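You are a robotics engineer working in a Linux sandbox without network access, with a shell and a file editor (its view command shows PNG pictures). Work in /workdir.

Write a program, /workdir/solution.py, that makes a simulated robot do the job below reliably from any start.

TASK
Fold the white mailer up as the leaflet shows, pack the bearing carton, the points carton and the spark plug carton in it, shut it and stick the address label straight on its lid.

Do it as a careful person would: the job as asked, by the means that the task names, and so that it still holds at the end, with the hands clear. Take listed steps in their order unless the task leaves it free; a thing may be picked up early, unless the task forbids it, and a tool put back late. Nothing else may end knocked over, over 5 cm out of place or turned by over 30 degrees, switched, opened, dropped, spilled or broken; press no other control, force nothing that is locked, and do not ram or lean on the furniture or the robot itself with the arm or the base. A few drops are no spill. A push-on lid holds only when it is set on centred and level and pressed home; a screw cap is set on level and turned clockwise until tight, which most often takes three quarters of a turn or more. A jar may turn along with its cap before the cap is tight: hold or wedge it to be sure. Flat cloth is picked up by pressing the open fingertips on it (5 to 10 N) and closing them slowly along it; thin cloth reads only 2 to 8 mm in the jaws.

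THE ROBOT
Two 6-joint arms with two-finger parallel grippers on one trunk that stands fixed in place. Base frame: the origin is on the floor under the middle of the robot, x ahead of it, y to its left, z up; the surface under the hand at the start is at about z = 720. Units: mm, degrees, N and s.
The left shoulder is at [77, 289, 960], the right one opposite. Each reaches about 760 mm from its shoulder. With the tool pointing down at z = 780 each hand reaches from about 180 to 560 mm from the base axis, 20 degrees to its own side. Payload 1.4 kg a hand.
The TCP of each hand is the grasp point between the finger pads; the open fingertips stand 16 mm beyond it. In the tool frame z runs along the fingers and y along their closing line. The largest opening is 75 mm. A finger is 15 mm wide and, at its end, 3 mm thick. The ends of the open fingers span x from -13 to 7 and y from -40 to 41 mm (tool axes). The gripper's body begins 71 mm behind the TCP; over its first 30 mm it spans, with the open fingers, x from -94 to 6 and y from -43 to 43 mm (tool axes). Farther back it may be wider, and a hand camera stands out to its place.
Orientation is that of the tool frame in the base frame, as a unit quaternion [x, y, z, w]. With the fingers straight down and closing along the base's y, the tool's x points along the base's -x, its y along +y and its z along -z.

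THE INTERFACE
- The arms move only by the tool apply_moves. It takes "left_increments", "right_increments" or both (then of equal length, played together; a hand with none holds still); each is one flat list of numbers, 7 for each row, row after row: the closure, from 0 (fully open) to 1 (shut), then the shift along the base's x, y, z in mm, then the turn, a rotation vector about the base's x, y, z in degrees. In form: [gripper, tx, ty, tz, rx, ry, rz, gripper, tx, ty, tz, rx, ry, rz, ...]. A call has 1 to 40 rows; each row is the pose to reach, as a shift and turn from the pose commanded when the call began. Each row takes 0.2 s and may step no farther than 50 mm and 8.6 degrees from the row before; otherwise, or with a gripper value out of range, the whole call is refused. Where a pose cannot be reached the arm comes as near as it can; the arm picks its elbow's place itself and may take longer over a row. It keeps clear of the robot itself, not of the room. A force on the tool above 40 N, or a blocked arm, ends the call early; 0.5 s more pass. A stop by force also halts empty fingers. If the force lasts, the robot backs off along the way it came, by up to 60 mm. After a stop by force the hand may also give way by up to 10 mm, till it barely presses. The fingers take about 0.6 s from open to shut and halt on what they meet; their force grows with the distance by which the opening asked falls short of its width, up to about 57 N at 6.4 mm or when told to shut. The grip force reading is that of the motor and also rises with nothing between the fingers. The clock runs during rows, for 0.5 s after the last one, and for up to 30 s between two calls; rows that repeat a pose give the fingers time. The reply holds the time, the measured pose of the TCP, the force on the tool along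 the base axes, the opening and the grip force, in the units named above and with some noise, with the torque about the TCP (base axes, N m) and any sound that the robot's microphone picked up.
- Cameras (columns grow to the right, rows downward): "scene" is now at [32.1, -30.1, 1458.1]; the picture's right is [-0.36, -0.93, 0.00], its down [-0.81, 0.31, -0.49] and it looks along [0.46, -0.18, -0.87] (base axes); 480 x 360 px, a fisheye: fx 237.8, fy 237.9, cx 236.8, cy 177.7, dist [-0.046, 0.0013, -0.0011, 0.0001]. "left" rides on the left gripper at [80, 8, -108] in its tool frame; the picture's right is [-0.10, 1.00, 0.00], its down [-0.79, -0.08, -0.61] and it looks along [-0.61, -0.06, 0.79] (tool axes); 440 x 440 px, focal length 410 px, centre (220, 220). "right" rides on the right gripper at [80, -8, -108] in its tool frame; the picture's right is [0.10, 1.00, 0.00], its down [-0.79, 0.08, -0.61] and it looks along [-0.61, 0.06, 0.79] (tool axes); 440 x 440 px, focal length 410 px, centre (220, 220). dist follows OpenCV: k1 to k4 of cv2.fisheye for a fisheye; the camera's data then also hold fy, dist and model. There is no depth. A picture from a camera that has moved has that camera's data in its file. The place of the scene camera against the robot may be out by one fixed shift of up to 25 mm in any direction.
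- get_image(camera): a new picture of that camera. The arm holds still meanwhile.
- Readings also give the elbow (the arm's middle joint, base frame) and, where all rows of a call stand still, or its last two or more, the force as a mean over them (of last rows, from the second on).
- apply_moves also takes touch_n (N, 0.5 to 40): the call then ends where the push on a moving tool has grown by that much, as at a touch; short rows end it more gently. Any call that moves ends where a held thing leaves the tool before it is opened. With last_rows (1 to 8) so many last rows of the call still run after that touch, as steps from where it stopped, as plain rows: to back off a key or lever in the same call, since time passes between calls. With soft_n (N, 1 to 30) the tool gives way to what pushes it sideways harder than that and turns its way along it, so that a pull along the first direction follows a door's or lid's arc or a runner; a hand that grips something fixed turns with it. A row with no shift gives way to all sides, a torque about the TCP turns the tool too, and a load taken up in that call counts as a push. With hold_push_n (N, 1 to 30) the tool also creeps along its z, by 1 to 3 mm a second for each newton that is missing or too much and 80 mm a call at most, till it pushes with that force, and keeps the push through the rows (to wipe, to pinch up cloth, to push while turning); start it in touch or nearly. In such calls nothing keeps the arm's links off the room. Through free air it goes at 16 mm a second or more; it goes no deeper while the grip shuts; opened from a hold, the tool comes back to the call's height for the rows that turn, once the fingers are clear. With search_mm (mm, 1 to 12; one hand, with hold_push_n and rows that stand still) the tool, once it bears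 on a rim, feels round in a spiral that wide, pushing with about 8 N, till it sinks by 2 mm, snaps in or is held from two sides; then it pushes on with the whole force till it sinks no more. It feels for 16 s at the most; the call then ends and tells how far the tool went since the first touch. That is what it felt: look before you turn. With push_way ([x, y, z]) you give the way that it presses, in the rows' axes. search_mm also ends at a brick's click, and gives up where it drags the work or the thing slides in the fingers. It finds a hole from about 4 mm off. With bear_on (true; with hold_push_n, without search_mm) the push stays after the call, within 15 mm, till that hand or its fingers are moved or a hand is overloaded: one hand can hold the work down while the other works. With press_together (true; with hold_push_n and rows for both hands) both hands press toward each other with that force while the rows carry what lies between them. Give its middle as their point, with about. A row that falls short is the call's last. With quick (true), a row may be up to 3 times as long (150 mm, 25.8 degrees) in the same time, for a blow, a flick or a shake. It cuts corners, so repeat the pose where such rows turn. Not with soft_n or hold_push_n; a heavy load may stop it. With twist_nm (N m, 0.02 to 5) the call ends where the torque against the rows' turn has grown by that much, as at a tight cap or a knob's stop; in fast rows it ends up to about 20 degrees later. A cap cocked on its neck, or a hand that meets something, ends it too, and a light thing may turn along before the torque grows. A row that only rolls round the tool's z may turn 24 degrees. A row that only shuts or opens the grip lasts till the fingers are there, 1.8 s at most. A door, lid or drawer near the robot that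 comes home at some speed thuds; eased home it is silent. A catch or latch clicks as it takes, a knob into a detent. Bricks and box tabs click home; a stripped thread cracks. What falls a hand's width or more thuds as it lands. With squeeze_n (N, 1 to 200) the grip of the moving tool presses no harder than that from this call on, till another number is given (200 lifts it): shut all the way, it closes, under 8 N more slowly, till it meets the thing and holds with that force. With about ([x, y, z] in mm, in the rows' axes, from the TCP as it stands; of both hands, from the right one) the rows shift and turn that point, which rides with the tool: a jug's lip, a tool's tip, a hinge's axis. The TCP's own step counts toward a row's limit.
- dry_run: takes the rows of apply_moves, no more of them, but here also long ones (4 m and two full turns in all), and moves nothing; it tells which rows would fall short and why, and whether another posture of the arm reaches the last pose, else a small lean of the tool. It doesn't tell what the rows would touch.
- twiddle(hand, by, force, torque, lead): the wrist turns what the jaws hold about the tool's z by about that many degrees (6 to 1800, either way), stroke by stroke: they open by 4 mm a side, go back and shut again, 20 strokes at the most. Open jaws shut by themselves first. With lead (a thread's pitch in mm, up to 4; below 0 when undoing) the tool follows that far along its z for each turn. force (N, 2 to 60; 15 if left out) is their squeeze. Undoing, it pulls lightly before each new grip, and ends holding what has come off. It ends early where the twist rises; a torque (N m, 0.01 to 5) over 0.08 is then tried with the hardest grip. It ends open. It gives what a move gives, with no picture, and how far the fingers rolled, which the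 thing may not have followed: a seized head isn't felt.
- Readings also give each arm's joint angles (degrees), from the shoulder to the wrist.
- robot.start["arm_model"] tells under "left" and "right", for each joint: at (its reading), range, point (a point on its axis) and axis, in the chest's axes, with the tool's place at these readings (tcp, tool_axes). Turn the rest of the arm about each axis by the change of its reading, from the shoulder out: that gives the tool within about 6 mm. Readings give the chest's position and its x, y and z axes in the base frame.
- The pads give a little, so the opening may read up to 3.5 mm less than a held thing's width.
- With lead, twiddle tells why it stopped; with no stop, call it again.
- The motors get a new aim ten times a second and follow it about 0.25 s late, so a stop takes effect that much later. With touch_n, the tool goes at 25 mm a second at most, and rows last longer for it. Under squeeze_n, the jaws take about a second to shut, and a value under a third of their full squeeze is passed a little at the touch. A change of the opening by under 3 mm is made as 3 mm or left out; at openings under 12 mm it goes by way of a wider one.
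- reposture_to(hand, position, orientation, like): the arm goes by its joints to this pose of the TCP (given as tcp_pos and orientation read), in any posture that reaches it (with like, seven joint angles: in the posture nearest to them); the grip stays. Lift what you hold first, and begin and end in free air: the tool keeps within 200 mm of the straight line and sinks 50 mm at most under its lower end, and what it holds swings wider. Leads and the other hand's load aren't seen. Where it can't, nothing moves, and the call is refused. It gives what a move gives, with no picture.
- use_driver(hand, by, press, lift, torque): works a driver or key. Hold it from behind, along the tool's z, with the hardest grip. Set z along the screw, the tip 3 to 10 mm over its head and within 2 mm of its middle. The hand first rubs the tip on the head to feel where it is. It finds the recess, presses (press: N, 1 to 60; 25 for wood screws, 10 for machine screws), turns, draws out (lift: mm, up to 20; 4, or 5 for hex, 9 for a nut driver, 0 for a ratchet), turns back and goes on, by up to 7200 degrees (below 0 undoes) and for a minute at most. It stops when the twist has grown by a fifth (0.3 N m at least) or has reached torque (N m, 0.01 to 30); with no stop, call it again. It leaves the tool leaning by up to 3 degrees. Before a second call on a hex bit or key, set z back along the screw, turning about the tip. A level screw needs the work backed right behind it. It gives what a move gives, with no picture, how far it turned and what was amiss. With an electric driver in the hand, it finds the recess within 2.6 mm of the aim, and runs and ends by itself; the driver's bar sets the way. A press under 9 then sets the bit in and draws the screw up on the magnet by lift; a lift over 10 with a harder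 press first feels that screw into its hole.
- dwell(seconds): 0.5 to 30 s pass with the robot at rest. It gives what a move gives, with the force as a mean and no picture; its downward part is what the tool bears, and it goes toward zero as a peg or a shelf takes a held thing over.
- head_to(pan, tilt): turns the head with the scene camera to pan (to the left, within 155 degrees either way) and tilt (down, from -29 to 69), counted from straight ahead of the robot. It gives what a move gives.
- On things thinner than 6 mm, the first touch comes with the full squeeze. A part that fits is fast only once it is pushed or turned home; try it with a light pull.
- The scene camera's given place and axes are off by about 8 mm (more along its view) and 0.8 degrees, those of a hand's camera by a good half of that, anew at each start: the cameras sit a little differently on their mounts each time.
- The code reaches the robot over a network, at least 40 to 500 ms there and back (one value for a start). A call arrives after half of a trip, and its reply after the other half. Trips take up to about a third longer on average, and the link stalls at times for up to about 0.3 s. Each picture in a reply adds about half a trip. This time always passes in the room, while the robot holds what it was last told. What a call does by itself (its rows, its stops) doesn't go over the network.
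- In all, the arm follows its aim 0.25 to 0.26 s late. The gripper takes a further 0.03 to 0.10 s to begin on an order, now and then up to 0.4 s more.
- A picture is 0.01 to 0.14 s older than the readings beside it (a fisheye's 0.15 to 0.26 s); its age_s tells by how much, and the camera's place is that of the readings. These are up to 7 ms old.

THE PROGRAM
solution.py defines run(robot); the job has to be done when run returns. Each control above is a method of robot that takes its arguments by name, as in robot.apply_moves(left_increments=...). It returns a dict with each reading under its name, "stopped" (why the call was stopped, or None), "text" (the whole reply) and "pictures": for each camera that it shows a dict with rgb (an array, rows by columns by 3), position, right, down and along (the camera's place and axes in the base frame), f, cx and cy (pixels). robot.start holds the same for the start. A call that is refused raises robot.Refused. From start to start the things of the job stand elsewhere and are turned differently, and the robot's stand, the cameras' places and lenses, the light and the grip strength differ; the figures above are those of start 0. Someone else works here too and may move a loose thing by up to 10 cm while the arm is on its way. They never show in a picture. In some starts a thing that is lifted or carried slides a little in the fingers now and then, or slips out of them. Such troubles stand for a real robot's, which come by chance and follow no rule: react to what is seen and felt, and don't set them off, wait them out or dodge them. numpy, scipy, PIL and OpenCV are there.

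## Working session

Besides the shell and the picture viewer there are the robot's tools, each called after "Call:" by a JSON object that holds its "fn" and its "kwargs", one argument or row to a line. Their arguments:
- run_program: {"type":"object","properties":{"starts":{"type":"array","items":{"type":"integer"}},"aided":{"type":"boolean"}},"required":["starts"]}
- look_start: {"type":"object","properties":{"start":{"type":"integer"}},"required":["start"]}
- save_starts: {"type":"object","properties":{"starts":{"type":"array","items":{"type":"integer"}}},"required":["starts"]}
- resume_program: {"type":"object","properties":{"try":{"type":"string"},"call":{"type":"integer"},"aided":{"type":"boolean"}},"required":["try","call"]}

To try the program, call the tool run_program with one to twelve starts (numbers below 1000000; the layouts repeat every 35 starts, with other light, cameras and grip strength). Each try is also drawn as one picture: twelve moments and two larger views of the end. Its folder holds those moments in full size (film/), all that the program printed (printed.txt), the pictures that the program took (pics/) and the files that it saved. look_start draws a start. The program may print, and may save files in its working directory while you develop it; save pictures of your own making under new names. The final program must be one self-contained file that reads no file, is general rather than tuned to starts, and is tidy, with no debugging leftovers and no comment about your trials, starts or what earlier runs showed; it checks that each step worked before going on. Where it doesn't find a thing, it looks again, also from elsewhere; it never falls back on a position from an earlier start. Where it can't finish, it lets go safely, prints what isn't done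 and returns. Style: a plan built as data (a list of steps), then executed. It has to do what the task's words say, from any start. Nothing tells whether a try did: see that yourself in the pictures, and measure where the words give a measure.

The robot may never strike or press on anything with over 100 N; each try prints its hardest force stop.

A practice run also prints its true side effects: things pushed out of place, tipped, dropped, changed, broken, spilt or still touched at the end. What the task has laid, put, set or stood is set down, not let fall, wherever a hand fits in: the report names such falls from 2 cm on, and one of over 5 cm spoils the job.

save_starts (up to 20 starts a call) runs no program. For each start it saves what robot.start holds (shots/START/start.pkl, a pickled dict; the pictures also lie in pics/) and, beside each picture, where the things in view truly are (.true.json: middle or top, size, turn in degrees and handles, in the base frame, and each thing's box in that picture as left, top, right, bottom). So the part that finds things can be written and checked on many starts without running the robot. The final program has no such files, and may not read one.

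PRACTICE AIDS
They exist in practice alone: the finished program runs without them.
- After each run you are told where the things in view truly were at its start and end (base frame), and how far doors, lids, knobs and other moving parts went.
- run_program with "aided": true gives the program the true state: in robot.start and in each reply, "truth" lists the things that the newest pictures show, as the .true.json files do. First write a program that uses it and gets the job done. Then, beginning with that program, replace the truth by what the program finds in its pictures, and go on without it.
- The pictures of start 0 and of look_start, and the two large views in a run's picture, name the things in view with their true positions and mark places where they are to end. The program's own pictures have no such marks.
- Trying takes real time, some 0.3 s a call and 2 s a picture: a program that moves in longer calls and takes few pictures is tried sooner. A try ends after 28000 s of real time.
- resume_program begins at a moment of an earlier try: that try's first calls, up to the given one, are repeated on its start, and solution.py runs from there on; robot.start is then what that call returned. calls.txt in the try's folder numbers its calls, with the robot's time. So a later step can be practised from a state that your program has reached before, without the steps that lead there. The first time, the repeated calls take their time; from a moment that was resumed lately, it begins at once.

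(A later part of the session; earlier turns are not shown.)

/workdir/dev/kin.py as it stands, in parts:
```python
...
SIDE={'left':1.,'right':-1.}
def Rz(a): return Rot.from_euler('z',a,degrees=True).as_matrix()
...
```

Call:
{"fn": "run_program", "kwargs": {
  "starts": [18,25],
  "aided": true
}}

```text
start 18: the program ran to its end; ended at 202 s after 106 calls; force stops 0; side effects: none; picture: runs/006_start18/film.png
truly, at the start (base frame, mm): white mailer middle [434.0, 31.0, 721.0], turned -88.0 degrees; bearing carton middle [612.0, 225.0, 729.0], turned 66.0 degrees; white mailer inside top [438.0, 31.0, 723.0], turned -88.0 degrees; points carton middle [446.0, -271.0, 730.0], turned -70.0 degrees; spark plug carton middle [565.0, 334.0, 732.0], turned -166.0 degrees; address label middle [598.0, -321.0, 795.0], turned -72.0 degrees; white mailer right front ear middle [347.0, -100.0, 721.0], turned to -0.0 degrees (shut 90.0, open 0.0); white mailer front wall middle [342.0, 28.0, 721.0], turned to 0.0 degrees (shut 90.0, open 0.0); white mailer right outer wall middle [438.0, -103.0, 721.0], turned to 0.0 degrees (shut 90.0, open 0.0); white mailer right wall top middle [439.0, -137.0, 721.0], turned to 0.0 degrees (shut 90.0, open 0.0); white mailer right inner wall middle [440.0, -171.0, 721.0], turned to 0.0 degrees (shut 90.0, open 0.0); white mailer left front ear middle [339.0, 155.0, 721.0], turned to -0.0 degrees (shut 90.0, open 0.0); white mailer right back ear middle [529.0, -94.0, 721.0], turned to 0.0 degrees (shut 90.0, open 0.0); white mailer left inner wall middle [428.0, 232.0, 721.0], turned to 0.0 degrees (shut 90.0, open 0.0); white mailer back wall middle [526.0, 33.0, 721.0], turned to -0.0 degrees (shut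 90.0, open 0.0); white mailer left outer wall middle [430.0, 164.0, 721.0], turned to 0.0 degrees (shut 90.0, open 0.0)
truly, at the end (base frame, mm): white mailer middle [434.0, 31.0, 721.0], turned -88.0 degrees; bearing carton middle [612.0, 225.0, 729.0], turned 66.0 degrees; white mailer inside top [438.0, 31.0, 723.0], turned -88.0 degrees; points carton middle [446.0, -271.0, 730.0], turned -70.0 degrees; spark plug carton middle [565.0, 334.0, 732.0], turned -166.0 degrees; address label middle [598.0, -321.0, 795.0], turned -72.0 degrees; white mailer left inner wall middle [428.0, 232.0, 721.0], turned to 0.0 degrees (shut 90.0, open 0.0); white mailer left wall top middle [429.0, 198.0, 721.0], turned to 0.0 degrees (shut 90.0, open 0.0); white mailer left front ear middle [339.0, 155.0, 721.0], turned to -0.0 degrees (shut 90.0, open 0.0); white mailer right inner wall middle [440.0, -171.0, 721.0], turned to 0.0 degrees (shut 90.0, open 0.0); white mailer left outer wall middle [430.0, 164.0, 721.0], turned to 0.0 degrees (shut 90.0, open 0.0); white mailer right front ear middle [347.0, -100.0, 721.0], turned to -0.0 degrees (shut 90.0, open 0.0); white mailer right wall top middle [439.0, -137.0, 721.0], turned to 0.0 degrees (shut 90.0, open 0.0); label feeder middle [635.0, -309.0, 757.0], turned -72.0 degrees; white mailer right outer wall middle [438.0, -103.0, 721.0], turned to 0.0 degrees (shut 90.0, open 0.0)
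truly, parts that move: white mailer right front ear turns from 90 (shut) to 0 (open) degrees: -0 at the start, -0 to -0 on the way, -0 at the end; white mailer front wall turns from 90 (shut) to 0 (open) degrees: 0 at the start, 0 to 0 on the way, 0 at the end; white mailer right outer wall turns from 90 (shut) to 0 (open) degrees: 0 at the start, 0 to 0 on the way, 0 at the end; white mailer right wall top turns from 90 (shut) to 0 (open) degrees: 0 at the start, 0 to 0 on the way, 0 at the end; white mailer right inner wall turns from 90 (shut) to 0 (open) degrees: 0 at the start, 0 to 0 on the way, 0 at the end; white mailer left front ear turns from 90 (shut) to 0 (open) degrees: -0 at the start, -0 to -0 on the way, -0 at the end; white mailer right back ear turns from 90 (shut) to 0 (open) degrees: 0 at the start, 0 to 0 on the way, 0 at the end; white mailer left inner wall turns from 90 (shut) to 0 (open) degrees: 0 at the start, 0 to 0 on the way, 0 at the end
/workdir/runs/006_start18 True

start 25: the program ran to its end; ended at 222 s after 106 calls; force stops 0; side effects: none; picture: runs/006_start25/film.png
truly, at the start (base frame, mm): white mailer middle [359.0, 28.0, 721.0], turned -77.0 degrees; bearing carton middle [538.0, 247.0, 729.0], turned 11.0 degrees; white mailer inside top [363.0, 29.0, 723.0], turned -77.0 degrees; points carton middle [383.0, -304.0, 730.0], turned -19.0 degrees; spark plug carton middle [505.0, 343.0, 732.0], turned -59.0 degrees; address label middle [566.0, -291.0, 795.0], turned -93.0 degrees; white mailer right front ear middle [301.0, -117.0, 721.0], turned to -0.0 degrees (shut 90.0, open 0.0); white mailer right outer wall middle [391.0, -103.0, 721.0], turned to 0.0 degrees (shut 90.0, open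 0.0); white mailer right wall top middle [398.0, -136.0, 721.0], turned to 0.0 degrees (shut 90.0, open 0.0); white mailer right inner wall middle [406.0, -168.0, 721.0], turned to 0.0 degrees (shut 90.0, open 0.0); white mailer front wall middle [270.0, 6.0, 721.0], turned to 0.0 degrees (shut 90.0, open 0.0); white mailer right back ear middle [477.0, -75.0, 721.0], turned to 0.0 degrees (shut 90.0, open 0.0); white mailer back wall middle [449.0, 49.0, 721.0], turned to -0.0 degrees (shut 90.0, open 0.0); white mailer left inner wall middle [313.0, 223.0, 721.0], turned to 0.0 degrees (shut 90.0, open 0.0); white mailer left front ear middle [242.0, 131.0, 721.0], turned to -0.0 degrees (shut 90.0, open 0.0); white mailer left wall top middle [321.0, 191.0, 721.0], turned to 0.0 degrees (shut 90.0, open 0.0)
truly, at the end (base frame, mm): white mailer middle [359.0, 28.0, 721.0], turned -77.0 degrees; bearing carton middle [538.0, 247.0, 729.0], turned 11.0 degrees; white mailer inside top [363.0, 29.0, 723.0], turned -77.0 degrees; points carton middle [383.0, -304.0, 730.0], turned -19.0 degrees; spark plug carton middle [505.0, 343.0, 732.0], turned -59.0 degrees; address label middle [566.0, -291.0, 795.0], turned -93.0 degrees; white mailer left inner wall middle [313.0, 223.0, 721.0], turned to 0.0 degrees (shut 90.0, open 0.0); white mailer left wall top middle [321.0, 191.0, 721.0], turned to 0.0 degrees (shut 90.0, open 0.0); white mailer left outer wall middle [328.0, 158.0, 721.0], turned to 0.0 degrees (shut 90.0, open 0.0); white mailer right inner wall middle [406.0, -168.0, 721.0], turned to 0.0 degrees (shut 90.0, open 0.0); white mailer left front ear middle [242.0, 131.0, 721.0], turned to -0.0 degrees (shut 90.0, open 0.0); white mailer right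 front ear middle [301.0, -117.0, 721.0], turned to -0.0 degrees (shut 90.0, open 0.0); white mailer left back ear middle [418.0, 173.0, 721.0], turned to 0.0 degrees (shut 90.0, open 0.0); white mailer right wall top middle [398.0, -136.0, 721.0], turned to 0.0 degrees (shut 90.0, open 0.0); label feeder middle [604.0, -294.0, 757.0], turned -93.0 degrees; white mailer right outer wall middle [391.0, -103.0, 721.0], turned to 0.0 degrees (shut 90.0, open 0.0)
truly, parts that move: white mailer right front ear turns from 90 (shut) to 0 (open) degrees: -0 at the start, -0 to -0 on the way, -0 at the end; white mailer right outer wall turns from 90 (shut) to 0 (open) degrees: 0 at the start, 0 to 0 on the way, 0 at the end; white mailer right wall top turns from 90 (shut) to 0 (open) degrees: 0 at the start, 0 to 0 on the way, 0 at the end; white mailer right inner wall turns from 90 (shut) to 0 (open) degrees: 0 at the start, 0 to 0 on the way, 0 at the end; white mailer front wall turns from 90 (shut) to 0 (open) degrees: 0 at the start, 0 to 0 on the way, 0 at the end; white mailer right back ear turns from 90 (shut) to 0 (open) degrees: 0 at the start, 0 to 0 on the way, 0 at the end; white mailer back wall turns from 90 (shut) to 0 (open) degrees: -0 at the start, -0 to -0 on the way, -0 at the end; white mailer left inner wall turns from 90 (shut) to 0 (open) degrees: 0 at the start, 0 to 0 on the way, 0 at the end
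/workdir/runs/006_start25 True
```

```bash
cd /workdir; ls runs runs/006*; python3 -c "
import cv2,glob,numpy as np
f=sorted(glob.glob('runs/006_start18/pics/*.png'))
f=[x for x in f if '000' not in x and 'scene' not in x]
ims=[cv2.resize(cv2.imread(x),(240,240),interpolation=cv2.INTER_AREA) for x in f]
cv2.imwrite('v/a.png',np.vstack([np.hstack(ims[i*8:i*8+8]) for i in range(4)]))"
```

```text
runs:
002_start1
004_start19
005_start19
006_start18
006_start25

runs/006_start18:
calls.txt
film
film.png
log.pkl
pics
printed.txt
solution.py

runs/006_start25:
calls.txt
film
film.png
log.pkl
pics
printed.txt
solution.py
```

View /workdir/v/a.png

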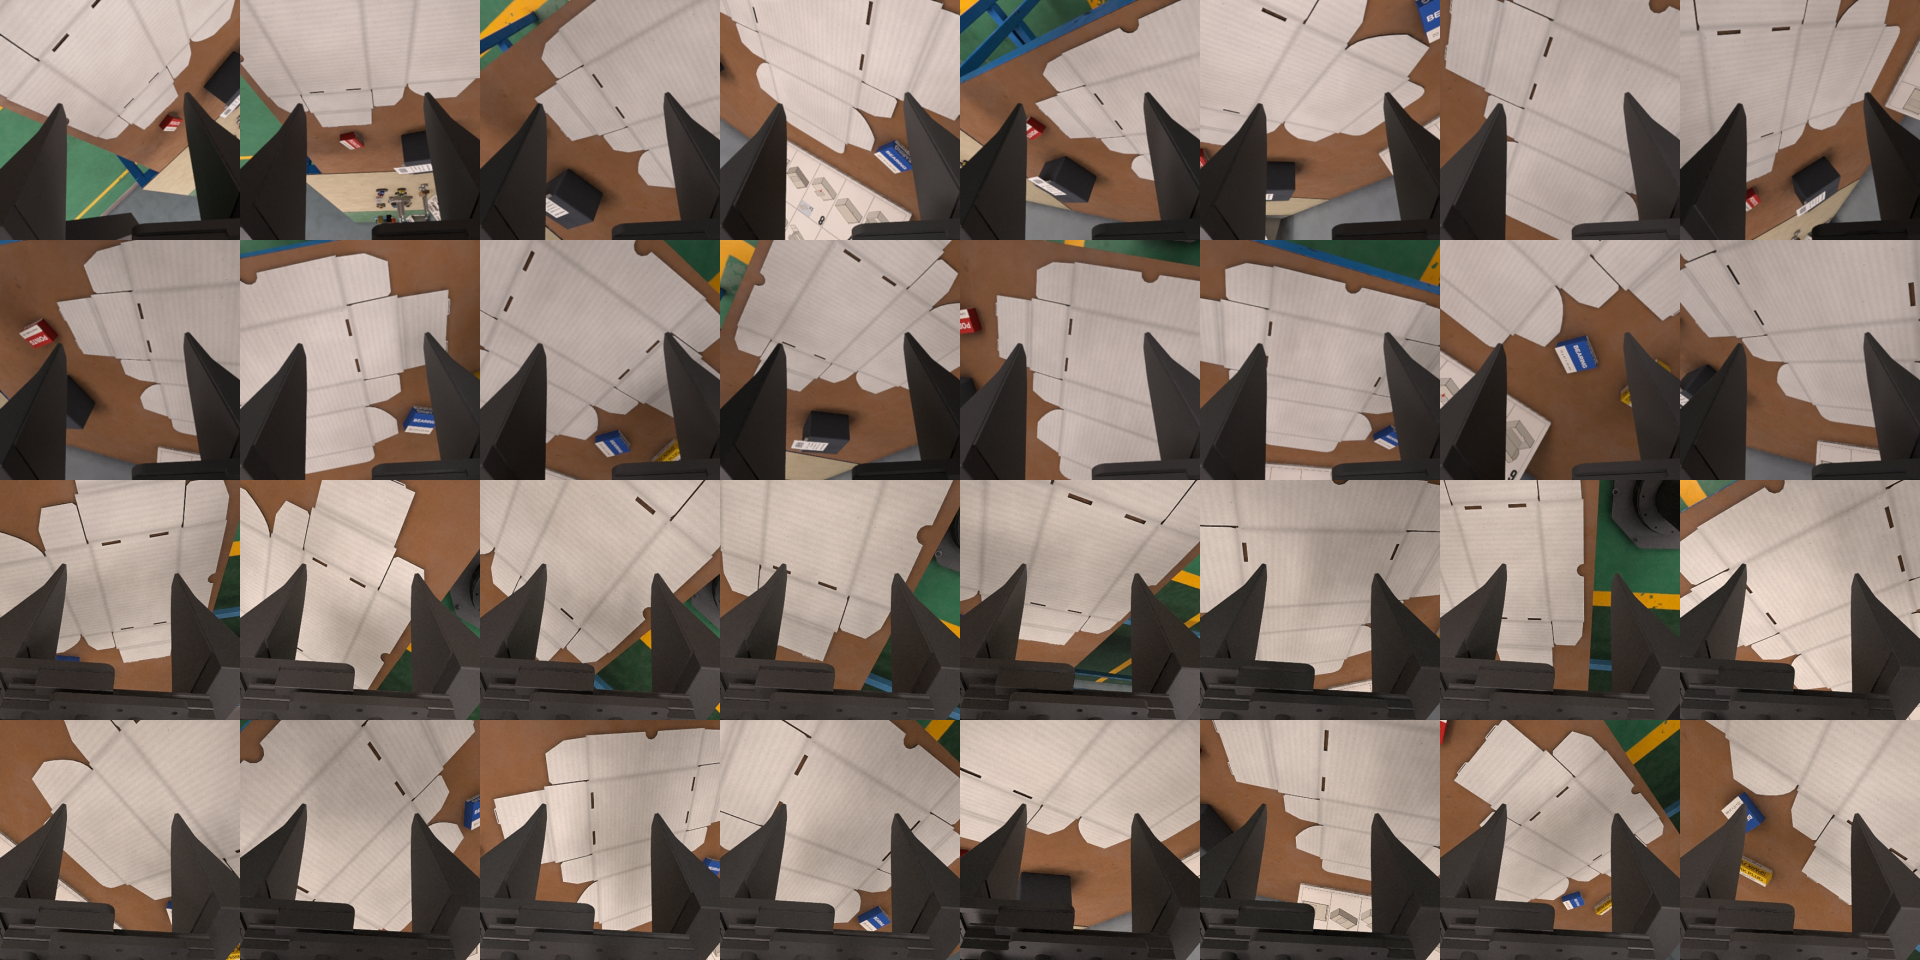

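```bash
cd /workdir; cat > /tmp/a.py <<'E'
import sys;sys.path.insert(0,'/workdir/dev')
from kin import *
import pickle,cv2
np.set_printoptions(precision=2,suppress=True,linewidth=200)
for run in ['006_start18','006_start25']:
  st,LOG=pickle.load(open(f'runs/{run}/log.pkl','rb'))
  for h in SIDE:
    E=[];D=[]
    for L in LOG:
        if L[0]=='move' and L[1]==h:
            _,_,q0,q,r,r2=L
            e=np.delete(r2[h+'_joint angles'],2)-q; e1=np.delete(r[h+'_joint angles'],2)-q
            if run.endswith('18') and h=='left': print(np.round(q-q0).astype(int),e1,e,r2[h+'_force'])
            E.append(e);D.append(np.sign(q-q0))
    E=np.array(E);D=np.array(D)
    print(run,h)
    for j in range(6):
        A=np.c_[D[:,j],np.ones(len(D))];x=np.linalg.lstsq(A,E[:,j],rcond=None)[0];print('  ',j,x,np.std(E[:,j]-A@x).round(2),end='')
    print()
E
python3 /tmp/a.py
```

```text
[  0 -21  24  -2   0  29] [ 0.32  0.5  -0.24  0.43  0.3  -1.28] [ 0.32  0.5   0.06  0.13  0.3  -0.68] [0.9, 1.3, 0.0]
[ 55  -2  27 -55 -20 -92] [-0.35  1.13 -0.68  1.18  0.72  1.32] [-0.35  1.13 -0.58  0.58  0.72  0.62] [1.0, 0.3, -0.1]
[  1  46 -78  58  -2  27] [-0.47 -1.3   1.04 -1.18  0.72 -0.82] [-0.47 -1.2   0.84 -0.58  0.72 -0.52] [-2.6, 1.1, 0.0]
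[ 14 -10  12   0   6  74] [-0.34  1.79 -0.88 -0.48 -0.48 -1.48] [-0.34  1.79 -0.78 -0.48 -0.48 -0.78] [2.3, -0.9, 0.1]
[-30 -24  51 -46 -13  19] [ 0.6   1.16 -0.56  1.54  1.23 -0.69] [ 0.6   1.06 -0.46  0.64  1.03 -0.29] [2.4, 0.2, 0.8]
[ 34   3  -7   8  12 -11] [-0.21 -0.88  0.88 -1.02 -1.16  0.54] [-0.21 -0.88  0.88 -0.82 -0.86  0.34] [-0.7, 1.8, 0.3]
[-21  18 -28  10   8 -48] [-0.01 -1.01  0.74 -0.91 -0.68  1.18] [-0.01 -1.01  0.74 -0.71 -0.68  0.18] [-2.4, 0.5, 0.2]
[ 16  16 -28  28  -8  94] [-0.23 -0.99  0.38 -0.65  0.91 -1.23] [-0.23 -0.99  0.28 -0.35  0.91 -0.23] [-3.3, 2.7, -1.6]
[   5  -44   70  -56   35 -101] [-0.24  1.19 -0.88  1.4  -0.76  1.28] [-0.24  1.09 -0.78  0.9  -0.56  0.58] [0.9, -1.1, -0.9]
[  4  22 -34  27 -30  78] [-0.26 -1.27  1.21 -1.18  1.08 -1.24] [-0.26 -1.27  1.11 -0.88  0.68 -0.64] [-1.6, 1.3, 0.3]
[-12   2  -4  26  18 -10] [ 0.28 -0.77  0.55 -1.2  -0.89  0.79] [ 0.18 -0.77  0.45 -0.4  -0.49  0.49] [-2.3, 1.3, 0.4]
[ 7  5 -9 -5 -9 53] [-0.37 -0.73  0.67  0.64  0.7  -1.43] [-0.37 -0.73  0.47  0.64  0.6  -0.63] [-3.0, 1.0, -0.4]
[  -9  -20   19   -8   -1 -100] [ 0.33  1.51 -1.15  0.85  0.58  1.32] [ 0.33  1.51 -1.15  0.75  0.58  0.52] [1.7, -1.2, -0.2]
[  3  24 -25  13 -21  64] [-0.3  -0.71  0.12 -0.08  0.94 -0.86] [-0.3  -0.71  0.12 -0.08  0.84 -0.66] [-2.6, 2.1, -0.3]
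[17 -8  7 -1 28 25] [-0.09  1.38 -0.65 -0.23 -1.12 -1.32] [-0.09  1.38 -0.65 -0.23 -0.32 -0.72] [1.1, -2.2, 0.7]
[-37  13 -20   0 -12 -10] [ 0.14 -1.15  0.7   0.52  1.26  0.6 ] [ 0.04 -1.05  0.7   0.52  0.96  0.4 ] [-3.3, -0.5, -1.0]
[ 12  -8  25 -22 -11 -49] [-0.21  1.66 -1.01  1.29  1.1   1.31] [-0.21  1.56 -0.81  0.69  0.9   0.61] [2.1, -0.8, 0.2]
[-61 -33  22  22  19 -14] [ 0.32  1.4  -1.14 -0.77 -0.5   0.52] [ 0.32  1.4  -1.14 -0.57 -0.5   0.22] [0.9, 0.8, 0.5]
006_start18 left
   0 [-0.27 -0.01] 0.14   1 [-1.11  0.16] 0.28   2 [-0.66 -0.04] 0.32   3 [-0.53 -0.01] 0.29   4 [-0.65  0.1 ] 0.19   5 [-0.51 -0.07] 0.17
006_start18 right
   0 [-0.21 -0.03] 0.15   1 [-1.02  0.06] 0.53   2 [-0.45  0.24] 0.47   3 [-0.55  0.06] 0.26   4 [-0.7   0.01] 0.34   5 [-0.57  0.02] 0.19
006_start25 left
   0 [-0.36  0.01] 0.1   1 [-1.08  0.1 ] 0.32   2 [-0.73 -0.  ] 0.34   3 [-0.53  0.05] 0.2   4 [-0.58  0.05] 0.18   5 [-0.69 -0.  ] 0.15
006_start25 right
   0 [-0.23  0.06] 0.2   1 [-1.13 -0.01] 0.3   2 [-0.74  0.25] 0.32   3 [-0.68 -0.09] 0.27   4 [-0.46  0.02] 0.42   5 [-0.67 -0.04] 0.14
```

```bash
cd /workdir; cat > dev/cam.py <<'E'
import numpy as np, cv2
from scipy.spatial.transform import Rotation as Rot
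class Cam:
    def __init__(s,d):
        s.p=np.array(d['position'],float); R=np.array([d['right'],d['down'],d['along']],float).T
        u,_,v=np.linalg.svd(R); s.R=u@v
        s.f=np.array([d['f'],d.get('fy',d['f'])]); s.c=np.array([d['cx'],d['cy']]); s.k=d.get('dist'); s.rgb=d.get('rgb')
    def proj(s,P):
        X=(np.asarray(P,float)-s.p)@s.R
        if s.k is None: return X[...,:2]/np.maximum(X[...,2:],1e-3)*s.f+s.c
        r=np.hypot(X[...,0],X[...,1]); t=np.arctan2(r,X[...,2]); k=s.k; t2=t*t
        td=t*(1+t2*(k[0]+t2*(k[1]+t2*(k[2]+t2*k[3]))))
        return X[...,:2]*(td/np.maximum(r,1e-9))[...,None]*s.f+s.c
def rectify(cam,T,x0,x1,y0,y1,res,z=0):
    xs,ys=np.meshgrid(np.arange(x0,x1,res),np.arange(y1,y0,-res))
    P=np.stack([xs,ys,0*xs+z],-1)@T[0].T+T[1]; uv=cam.proj(P).astype(np.float32)
    return cv2.remap(cam.rgb,uv[...,0],uv[...,1],cv2.INTER_CUBIC)
E
cat > /tmp/a.py <<'E'
import sys;sys.path.insert(0,'/workdir/dev')
from kin import *
from cam import *
import pickle,cv2
st,LOG=pickle.load(open(f'runs/006_start18/log.pkl','rb'))
pics=[L for L in LOG if L[0]=='pic']
T=(Rz(-88),np.array([434,31,723.]))
ims=[]
for i in [0,10,17,19,27,31]:
    L=pics[i]; c=Cam(L[2]['pictures'][L[1]])
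    im=rectify(c,T,-260,260,-150,320,0.8)
    for x in range(-250,251,50): cv2.line(im,(int((x+260)/.8),0),(int((x+260)/.8),1000),(0,255,0),1)
    for y in range(-150,301,50): cv2.line(im,(0,int((320-y)/.8)),(1000,int((320-y)/.8)),(0,255,0),1)
    ims.append(im[...,::-1])
cv2.imwrite('v/a.png',np.vstack([np.hstack(ims[:3]),np.hstack(ims[3:])]))
E
python3 /tmp/a.py
```

```text
(no output)
```

View /workdir/v/a.png

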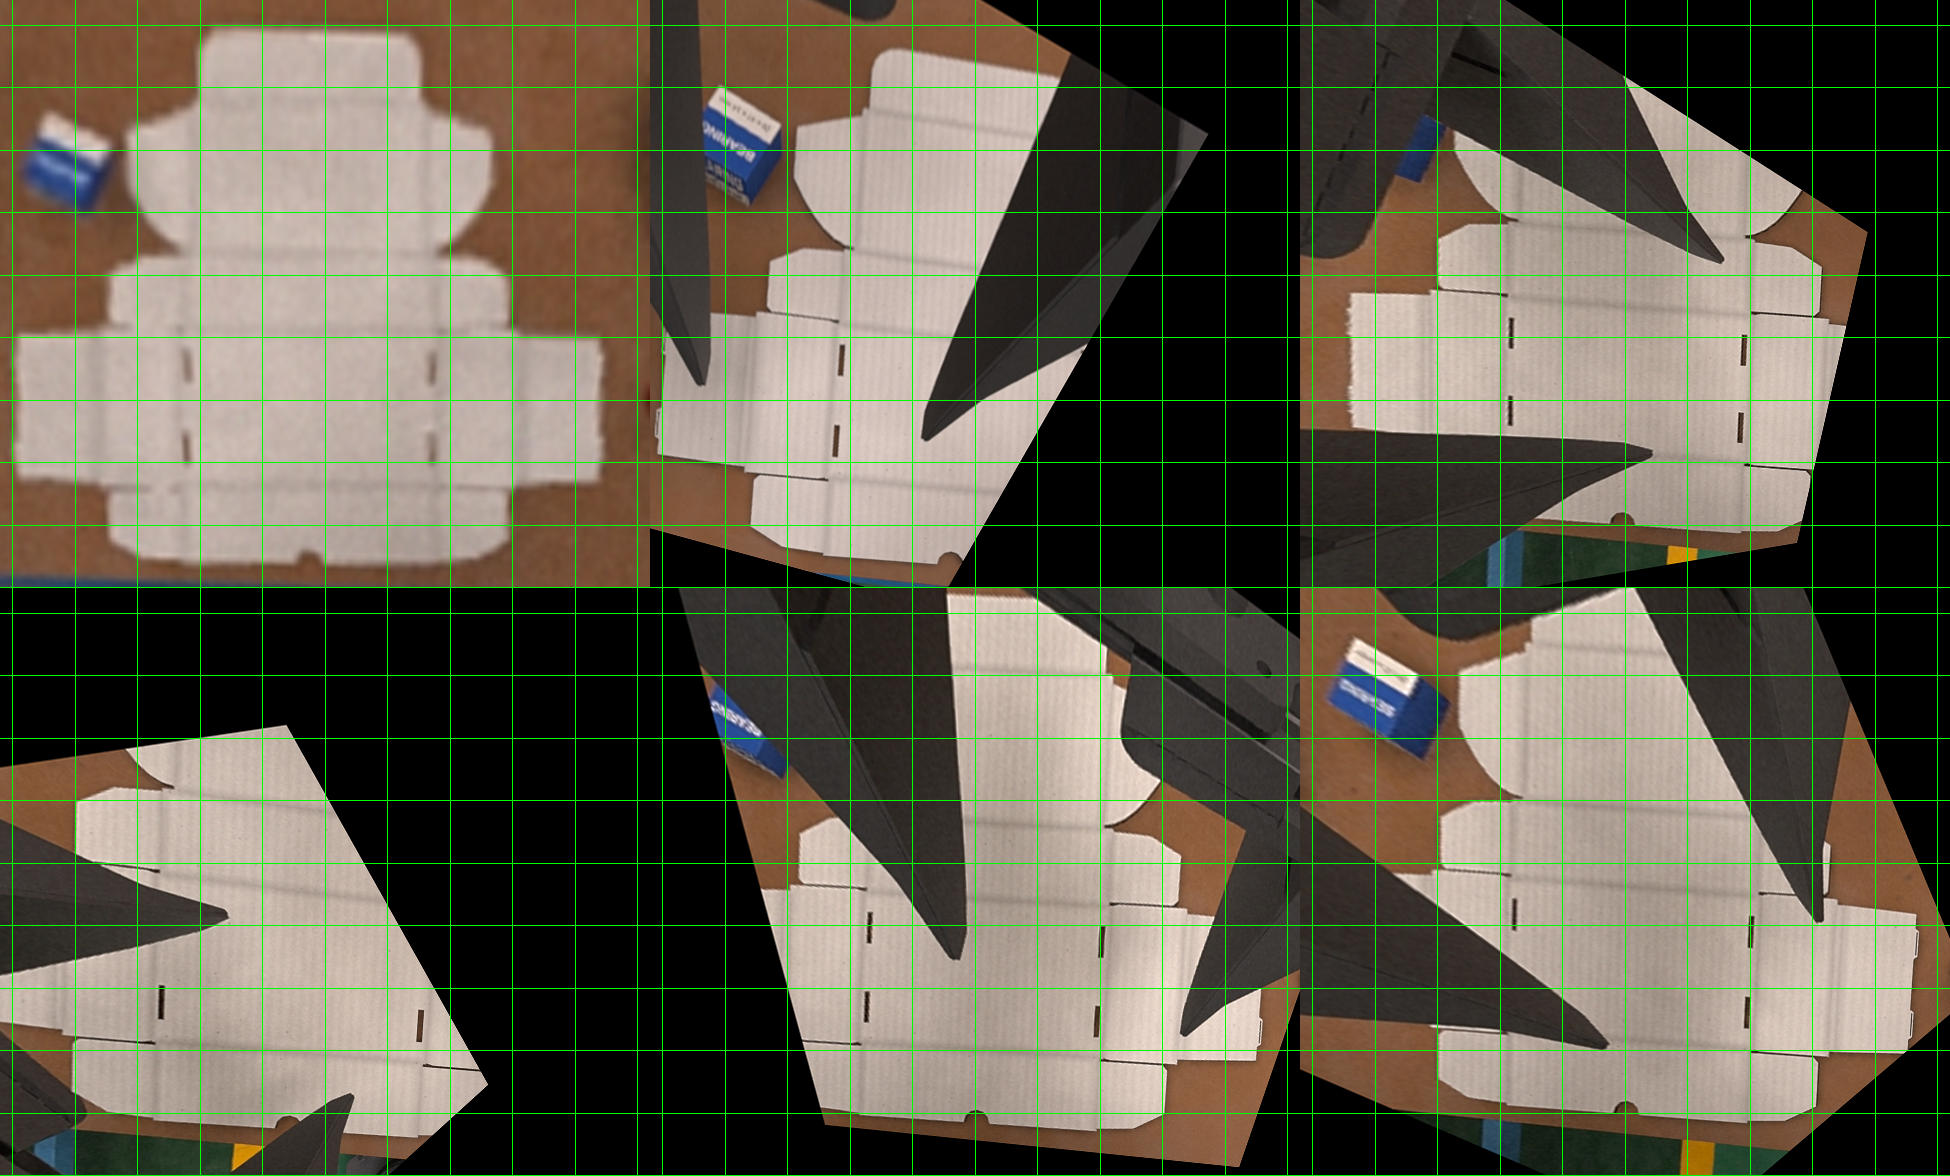

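```bash
cd /workdir; cat > dev/fit0.py <<'E'
import sys;sys.path.insert(0,'/workdir/dev')
from kin import *
from cam import *
import pickle,cv2
from scipy.ndimage import map_coordinates
from scipy.optimize import least_squares
HALF=[(0,-112),(7,-115),(10,-122),(99.8,-122),(99.8,-119),(132,-119),(155,-104),(155,-63),(164.3,-61.5),(164.3,-58),(231,-58),(231,58),(164.3,58),(164.3,61.5),(155,63),(155,104),(132,119),(99.8,120),(92,122.4),(104,126),(120,142),(132,164),(138,186),(138,222),(92,238),(92,242.4),(88,242.4),(88,280),(83,292),(72,296.4),(0,296.4)]
def outline(HALF,step=4):
    poly=np.array(HALF+[(-x,y) for x,y in HALF[-2:0:-1]],float); P=[];N=[]
    polys=[poly]+[np.array([(sx*93.5-2.2,sy*31-12),(sx*93.5-2.2,sy*31+12),(sx*93.5+2.2,sy*31+12),(sx*93.5+2.2,sy*31-12)]) for sx in(-1,1) for sy in (-1,1)]
    for poly in polys:
      for a,b in zip(poly,np.roll(poly,-1,0)):
        L=np.linalg.norm(b-a);n=int(L/step)
        for i in range(n): P.append(a+(b-a)*(i+.5)/n);N.append([(b-a)[1]/L,-(b-a)[0]/L])
    return np.c_[P,np.zeros(len(P))],np.c_[N,np.zeros(len(P))]
def fitcam(c,T,P,N,mask,coarse=True):
    B=cv2.GaussianBlur(c.rgb[...,2].astype(np.float32),(0,0),0.8); B=B/np.percentile(B[mask>0],90)
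    Pw=P@T[0].T+T[1];Nw=N@T[0].T
    p0,R0_=c.p.copy(),c.R.copy(); piv=p0+R0_[:,2]*(723-p0[2])/R0_[2,2]
    def setx(x):
        Q=Rot.from_rotvec(x[3:]/300).as_matrix(); c.R=Q@R0_; c.p=piv+Q@(p0-piv)+x[:3]
    def samp(I,uv): return map_coordinates(I,[uv[...,1],uv[...,0]],order=1,cval=0)
    x=np.zeros(6)
    if coarse:
        best=-1e9; Bs=cv2.GaussianBlur(np.clip((B-.45)*5,0,1),(0,0),2)
        g=np.arange(-45,46,3.); G=np.array([(a,b,0) for a in g for b in g])
        for yaw in np.arange(-9,10,1.5):
            setx(np.array([0,0,0,0,0,np.radians(yaw)*300]))
            a=c.proj(Pw[None,::2]+3*Nw[::2]-G[:,None]);b=c.proj(Pw[None,::2]-3*Nw[::2]-G[:,None])
            s=((samp(Bs,b)-samp(Bs,a))*samp(mask,a)*samp(mask,b)).sum(1)
            if s.max()>best: best=s.max(); x=np.r_[G[s.argmax()],0,0,np.radians(yaw)*300]
    for rng_ in [14,10,7,5,3,2,2]:
        setx(x); uv=c.proj(Pw); n=c.proj(Pw+Nw)-uv; t=c.proj(Pw+np.cross([0,0,1],Nw))-uv; t/=np.linalg.norm(t,axis=1)[:,None]; n-=t*(n*t).sum(1)[:,None]; n/=np.linalg.norm(n,axis=1)[:,None]
        s=np.arange(-rng_-1,rng_+1.01,.25); S=uv[:,None]+n[:,None]*s[:,None]
        pr=samp(B,S); gr=pr[:,:-8]-pr[:,8:]; k=gr.argmax(1); ok=(gr.max(1)>.18)&(samp(mask,S).min(1)>.99)&(k>0)&(k<gr.shape[1]-1)
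        tg=uv+n*s[4:-4][k][:,None]
        def res(x): setx(x); return ((c.proj(Pw[ok])-tg[ok])*n[ok]).sum(1)
        r=least_squares(lambda y:np.r_[res(y),y*0.01],x,loss='cauchy',f_scale=rng_/4); x=r.x
    return ok.sum(),np.median(np.abs(res(x))),np.sqrt(np.diag(np.linalg.inv(r.jac.T@r.jac)))
def truthT(st):
    m=[t for t in st['truth'] if t['name']=='white mailer'][0]; return Rz(m['yaw']),np.array(m['centre'])+[0,0,2]
def load(run):
    st,LOG=pickle.load(open(f'/workdir/runs/{run}/log.pkl','rb'))
    pics=[L for L in LOG if L[0]=='pic' and L[1]!='scene']; masks={}
    for h in SIDE:
        m=np.percentile([L[2]['pictures'][h]['rgb'].max(2) for L in pics if L[1]==h],85,axis=0)>125
        masks[h]=cv2.erode(m.astype(np.uint8),np.ones((7,7))).astype(np.float32)
    return st,LOG,pics,masks
if __name__=='__main__':
  np.set_printoptions(precision=1,suppress=True,linewidth=200)
  P,N=outline(HALF); stack=[]
  for run in ['006_start18','006_start25']:
    st,LOG,pics,masks=load(run); T=truthT(st); out=[]
    for L in pics:
        c=Cam(L[2]['pictures'][L[1]]); p0,R0_=c.p.copy(),c.R.copy()
        n,e,sd=fitcam(c,T,P,N,masks[L[1]])
        out.append((L[1],np.delete(L[2][L[1]+'_joint angles'],2),p0,R0_,c.p,c.R,n,e,sd))
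        if n>60 and e<1.0:
            im=rectify(c,T,-245,245,-135,310,0.3).astype(np.float32); im/=np.percentile(c.rgb[masks[L[1]]>0],90,axis=0)
            c.rgb=masks[L[1]]; m=rectify(c,T,-245,245,-135,310,0.3); im[m<.99]=np.nan; im=im.astype(np.float16)
            stack.append(im[...,2]); stack.append(np.roll(im[:,::-1,2],1,1))
    pickle.dump(out,open(f'/tmp/{run}.pkl','wb')); print([(o[6],round(o[7],2)) for o in out])
  S=np.array(stack); M=np.vstack([np.nanmedian(S[:,i:i+100,780:].astype(np.float32),0) for i in range(0,S.shape[1],100)]); im=cv2.cvtColor(np.clip(np.nan_to_num(M)*230,0,255).astype(np.uint8),cv2.COLOR_GRAY2BGR)
  im=cv2.resize(im,None,fx=1.25,fy=1.25)
  f=lambda x,y:(int(round(((x+245)/.3-780)*1.25)),int(round((310-y)/.3*1.25)))
  for x in range(0,241,10):
    for y in range(-130,311,10): cv2.circle(im,f(x,y),2 if x%50==0 and y%50==0 else 1,(0,255,0),-1)
  for x,y in HALF: cv2.circle(im,f(x,y),2,(0,0,255),-1)
  cv2.imwrite('/workdir/v/a.png',im)
E
python3 dev/fit0.py 2>&1 | sed 's/np.int64//g; s/np.float64//g'
```

```text
Traceback (most recent call last):
  File "/workdir/dev/fit0.py", line 57, in <module>
    out.append((L[1],np.delete(L[2][L[1]+'_joint angles'],2),p0,R0_,c.p,c.R,n,e,sd))
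                               ~~~~^^^^^^^^^^^^^^^^^^^^^^
KeyError: 'left_joint angles'
```

View /workdir/v/a.png

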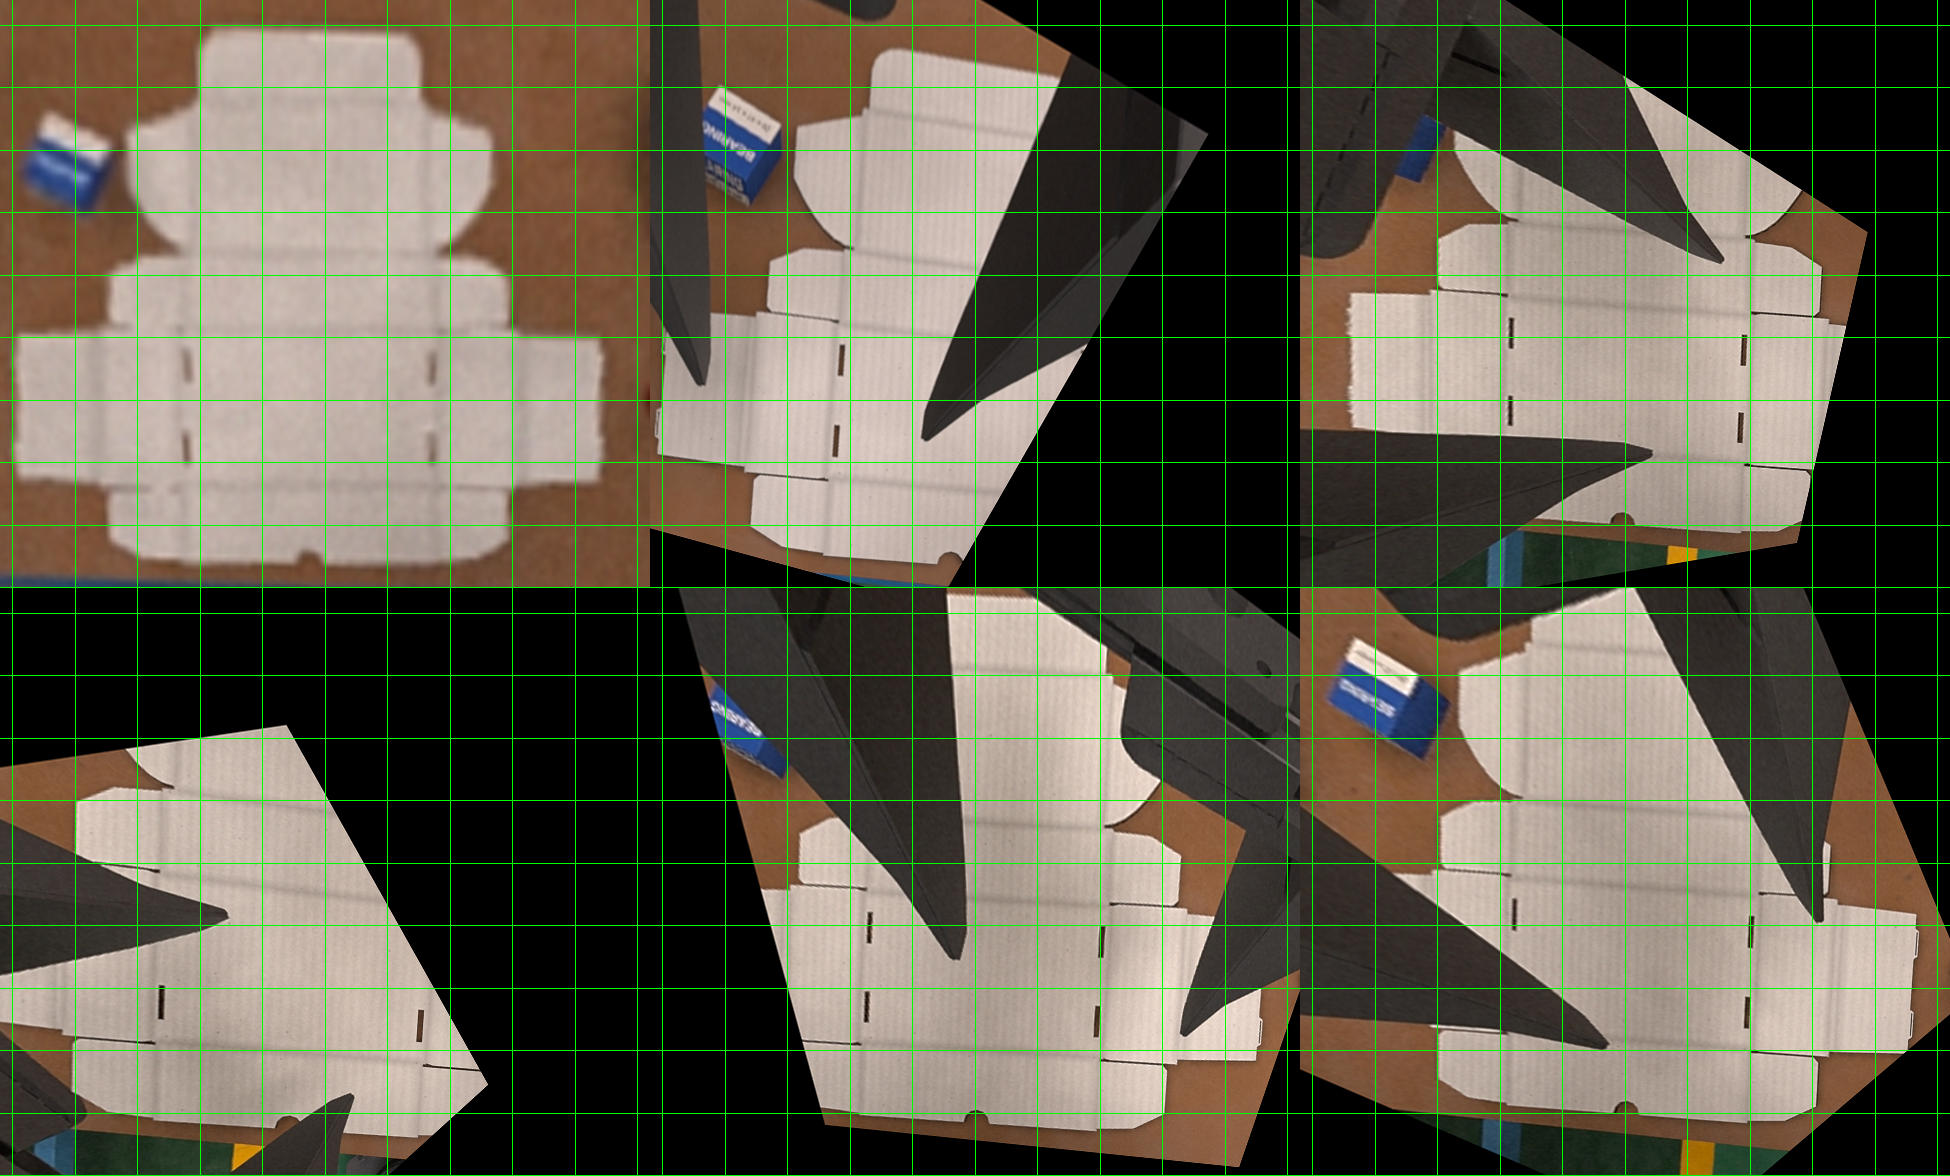

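```bash
cd /workdir; sed -i "s/    pics=\[L for L in LOG if L\[0\]=='pic' and L\[1\]!='scene'\]; masks={}/    pics=[(L[0],L[1],{**LOG[i-1][5],**L[2]}) for i,L in enumerate(LOG) if L[0]=='pic' and L[1]!='scene']; masks={}/" dev/fit0.py; python3 dev/fit0.py 2>&1 | sed 's/np.int64//g; s/np.float64//g'; python3 -c "
import pickle
st,LOG=pickle.load(open('runs/006_start18/log.pkl','rb'));print(LOG[4][2].keys(),LOG[4][2]['text'])"
```

```text
[((179), (0.31)), ((174), (0.29)), ((163), (0.42)), ((198), (0.42)), ((187), (0.29)), ((129), (0.3)), ((108), (0.5)), ((202), (0.55)), ((179), (0.52)), ((188), (0.46)), ((154), (0.38)), ((209), (0.46)), ((180), (0.47)), ((175), (0.26)), ((91), (0.25)), ((149), (0.52)), ((183), (0.39)), ((125), (0.22)), ((103), (0.23)), ((105), (0.24)), ((132), (0.24)), ((88), (0.33)), ((118), (0.26)), ((94), (0.28)), ((75), (0.47)), ((103), (0.28)), ((216), (0.43)), ((89), (0.54)), ((99), (0.49)), ((155), (0.45)), ((226), (0.45)), ((95), (0.27))]
[((192), (0.46)), ((168), (0.3)), ((143), (0.28)), ((125), (0.48)), ((121), (0.38)), ((168), (0.52)), ((119), (0.45)), ((143), (0.46)), ((200), (0.33)), ((168), (0.33)), ((188), (0.44)), ((120), (0.38)), ((157), (0.46)), ((199), (0.42)), ((178), (0.45)), ((113), (0.28)), ((154), (0.24)), ((88), (0.72)), ((239), (0.5)), ((203), (0.38)), ((173), (0.45)), ((132), (0.23)), ((131), (0.27)), ((133), (0.3)), ((130), (0.26)), ((131), (0.26)), ((129), (0.49)), ((118), (0.27)), ((116), (0.25)), ((125), (0.28)), ((184), (0.46)), ((84), (0.3))]
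dict_keys(['stopped', 'text', 'taken', 'truth', 'pictures']) taken
```

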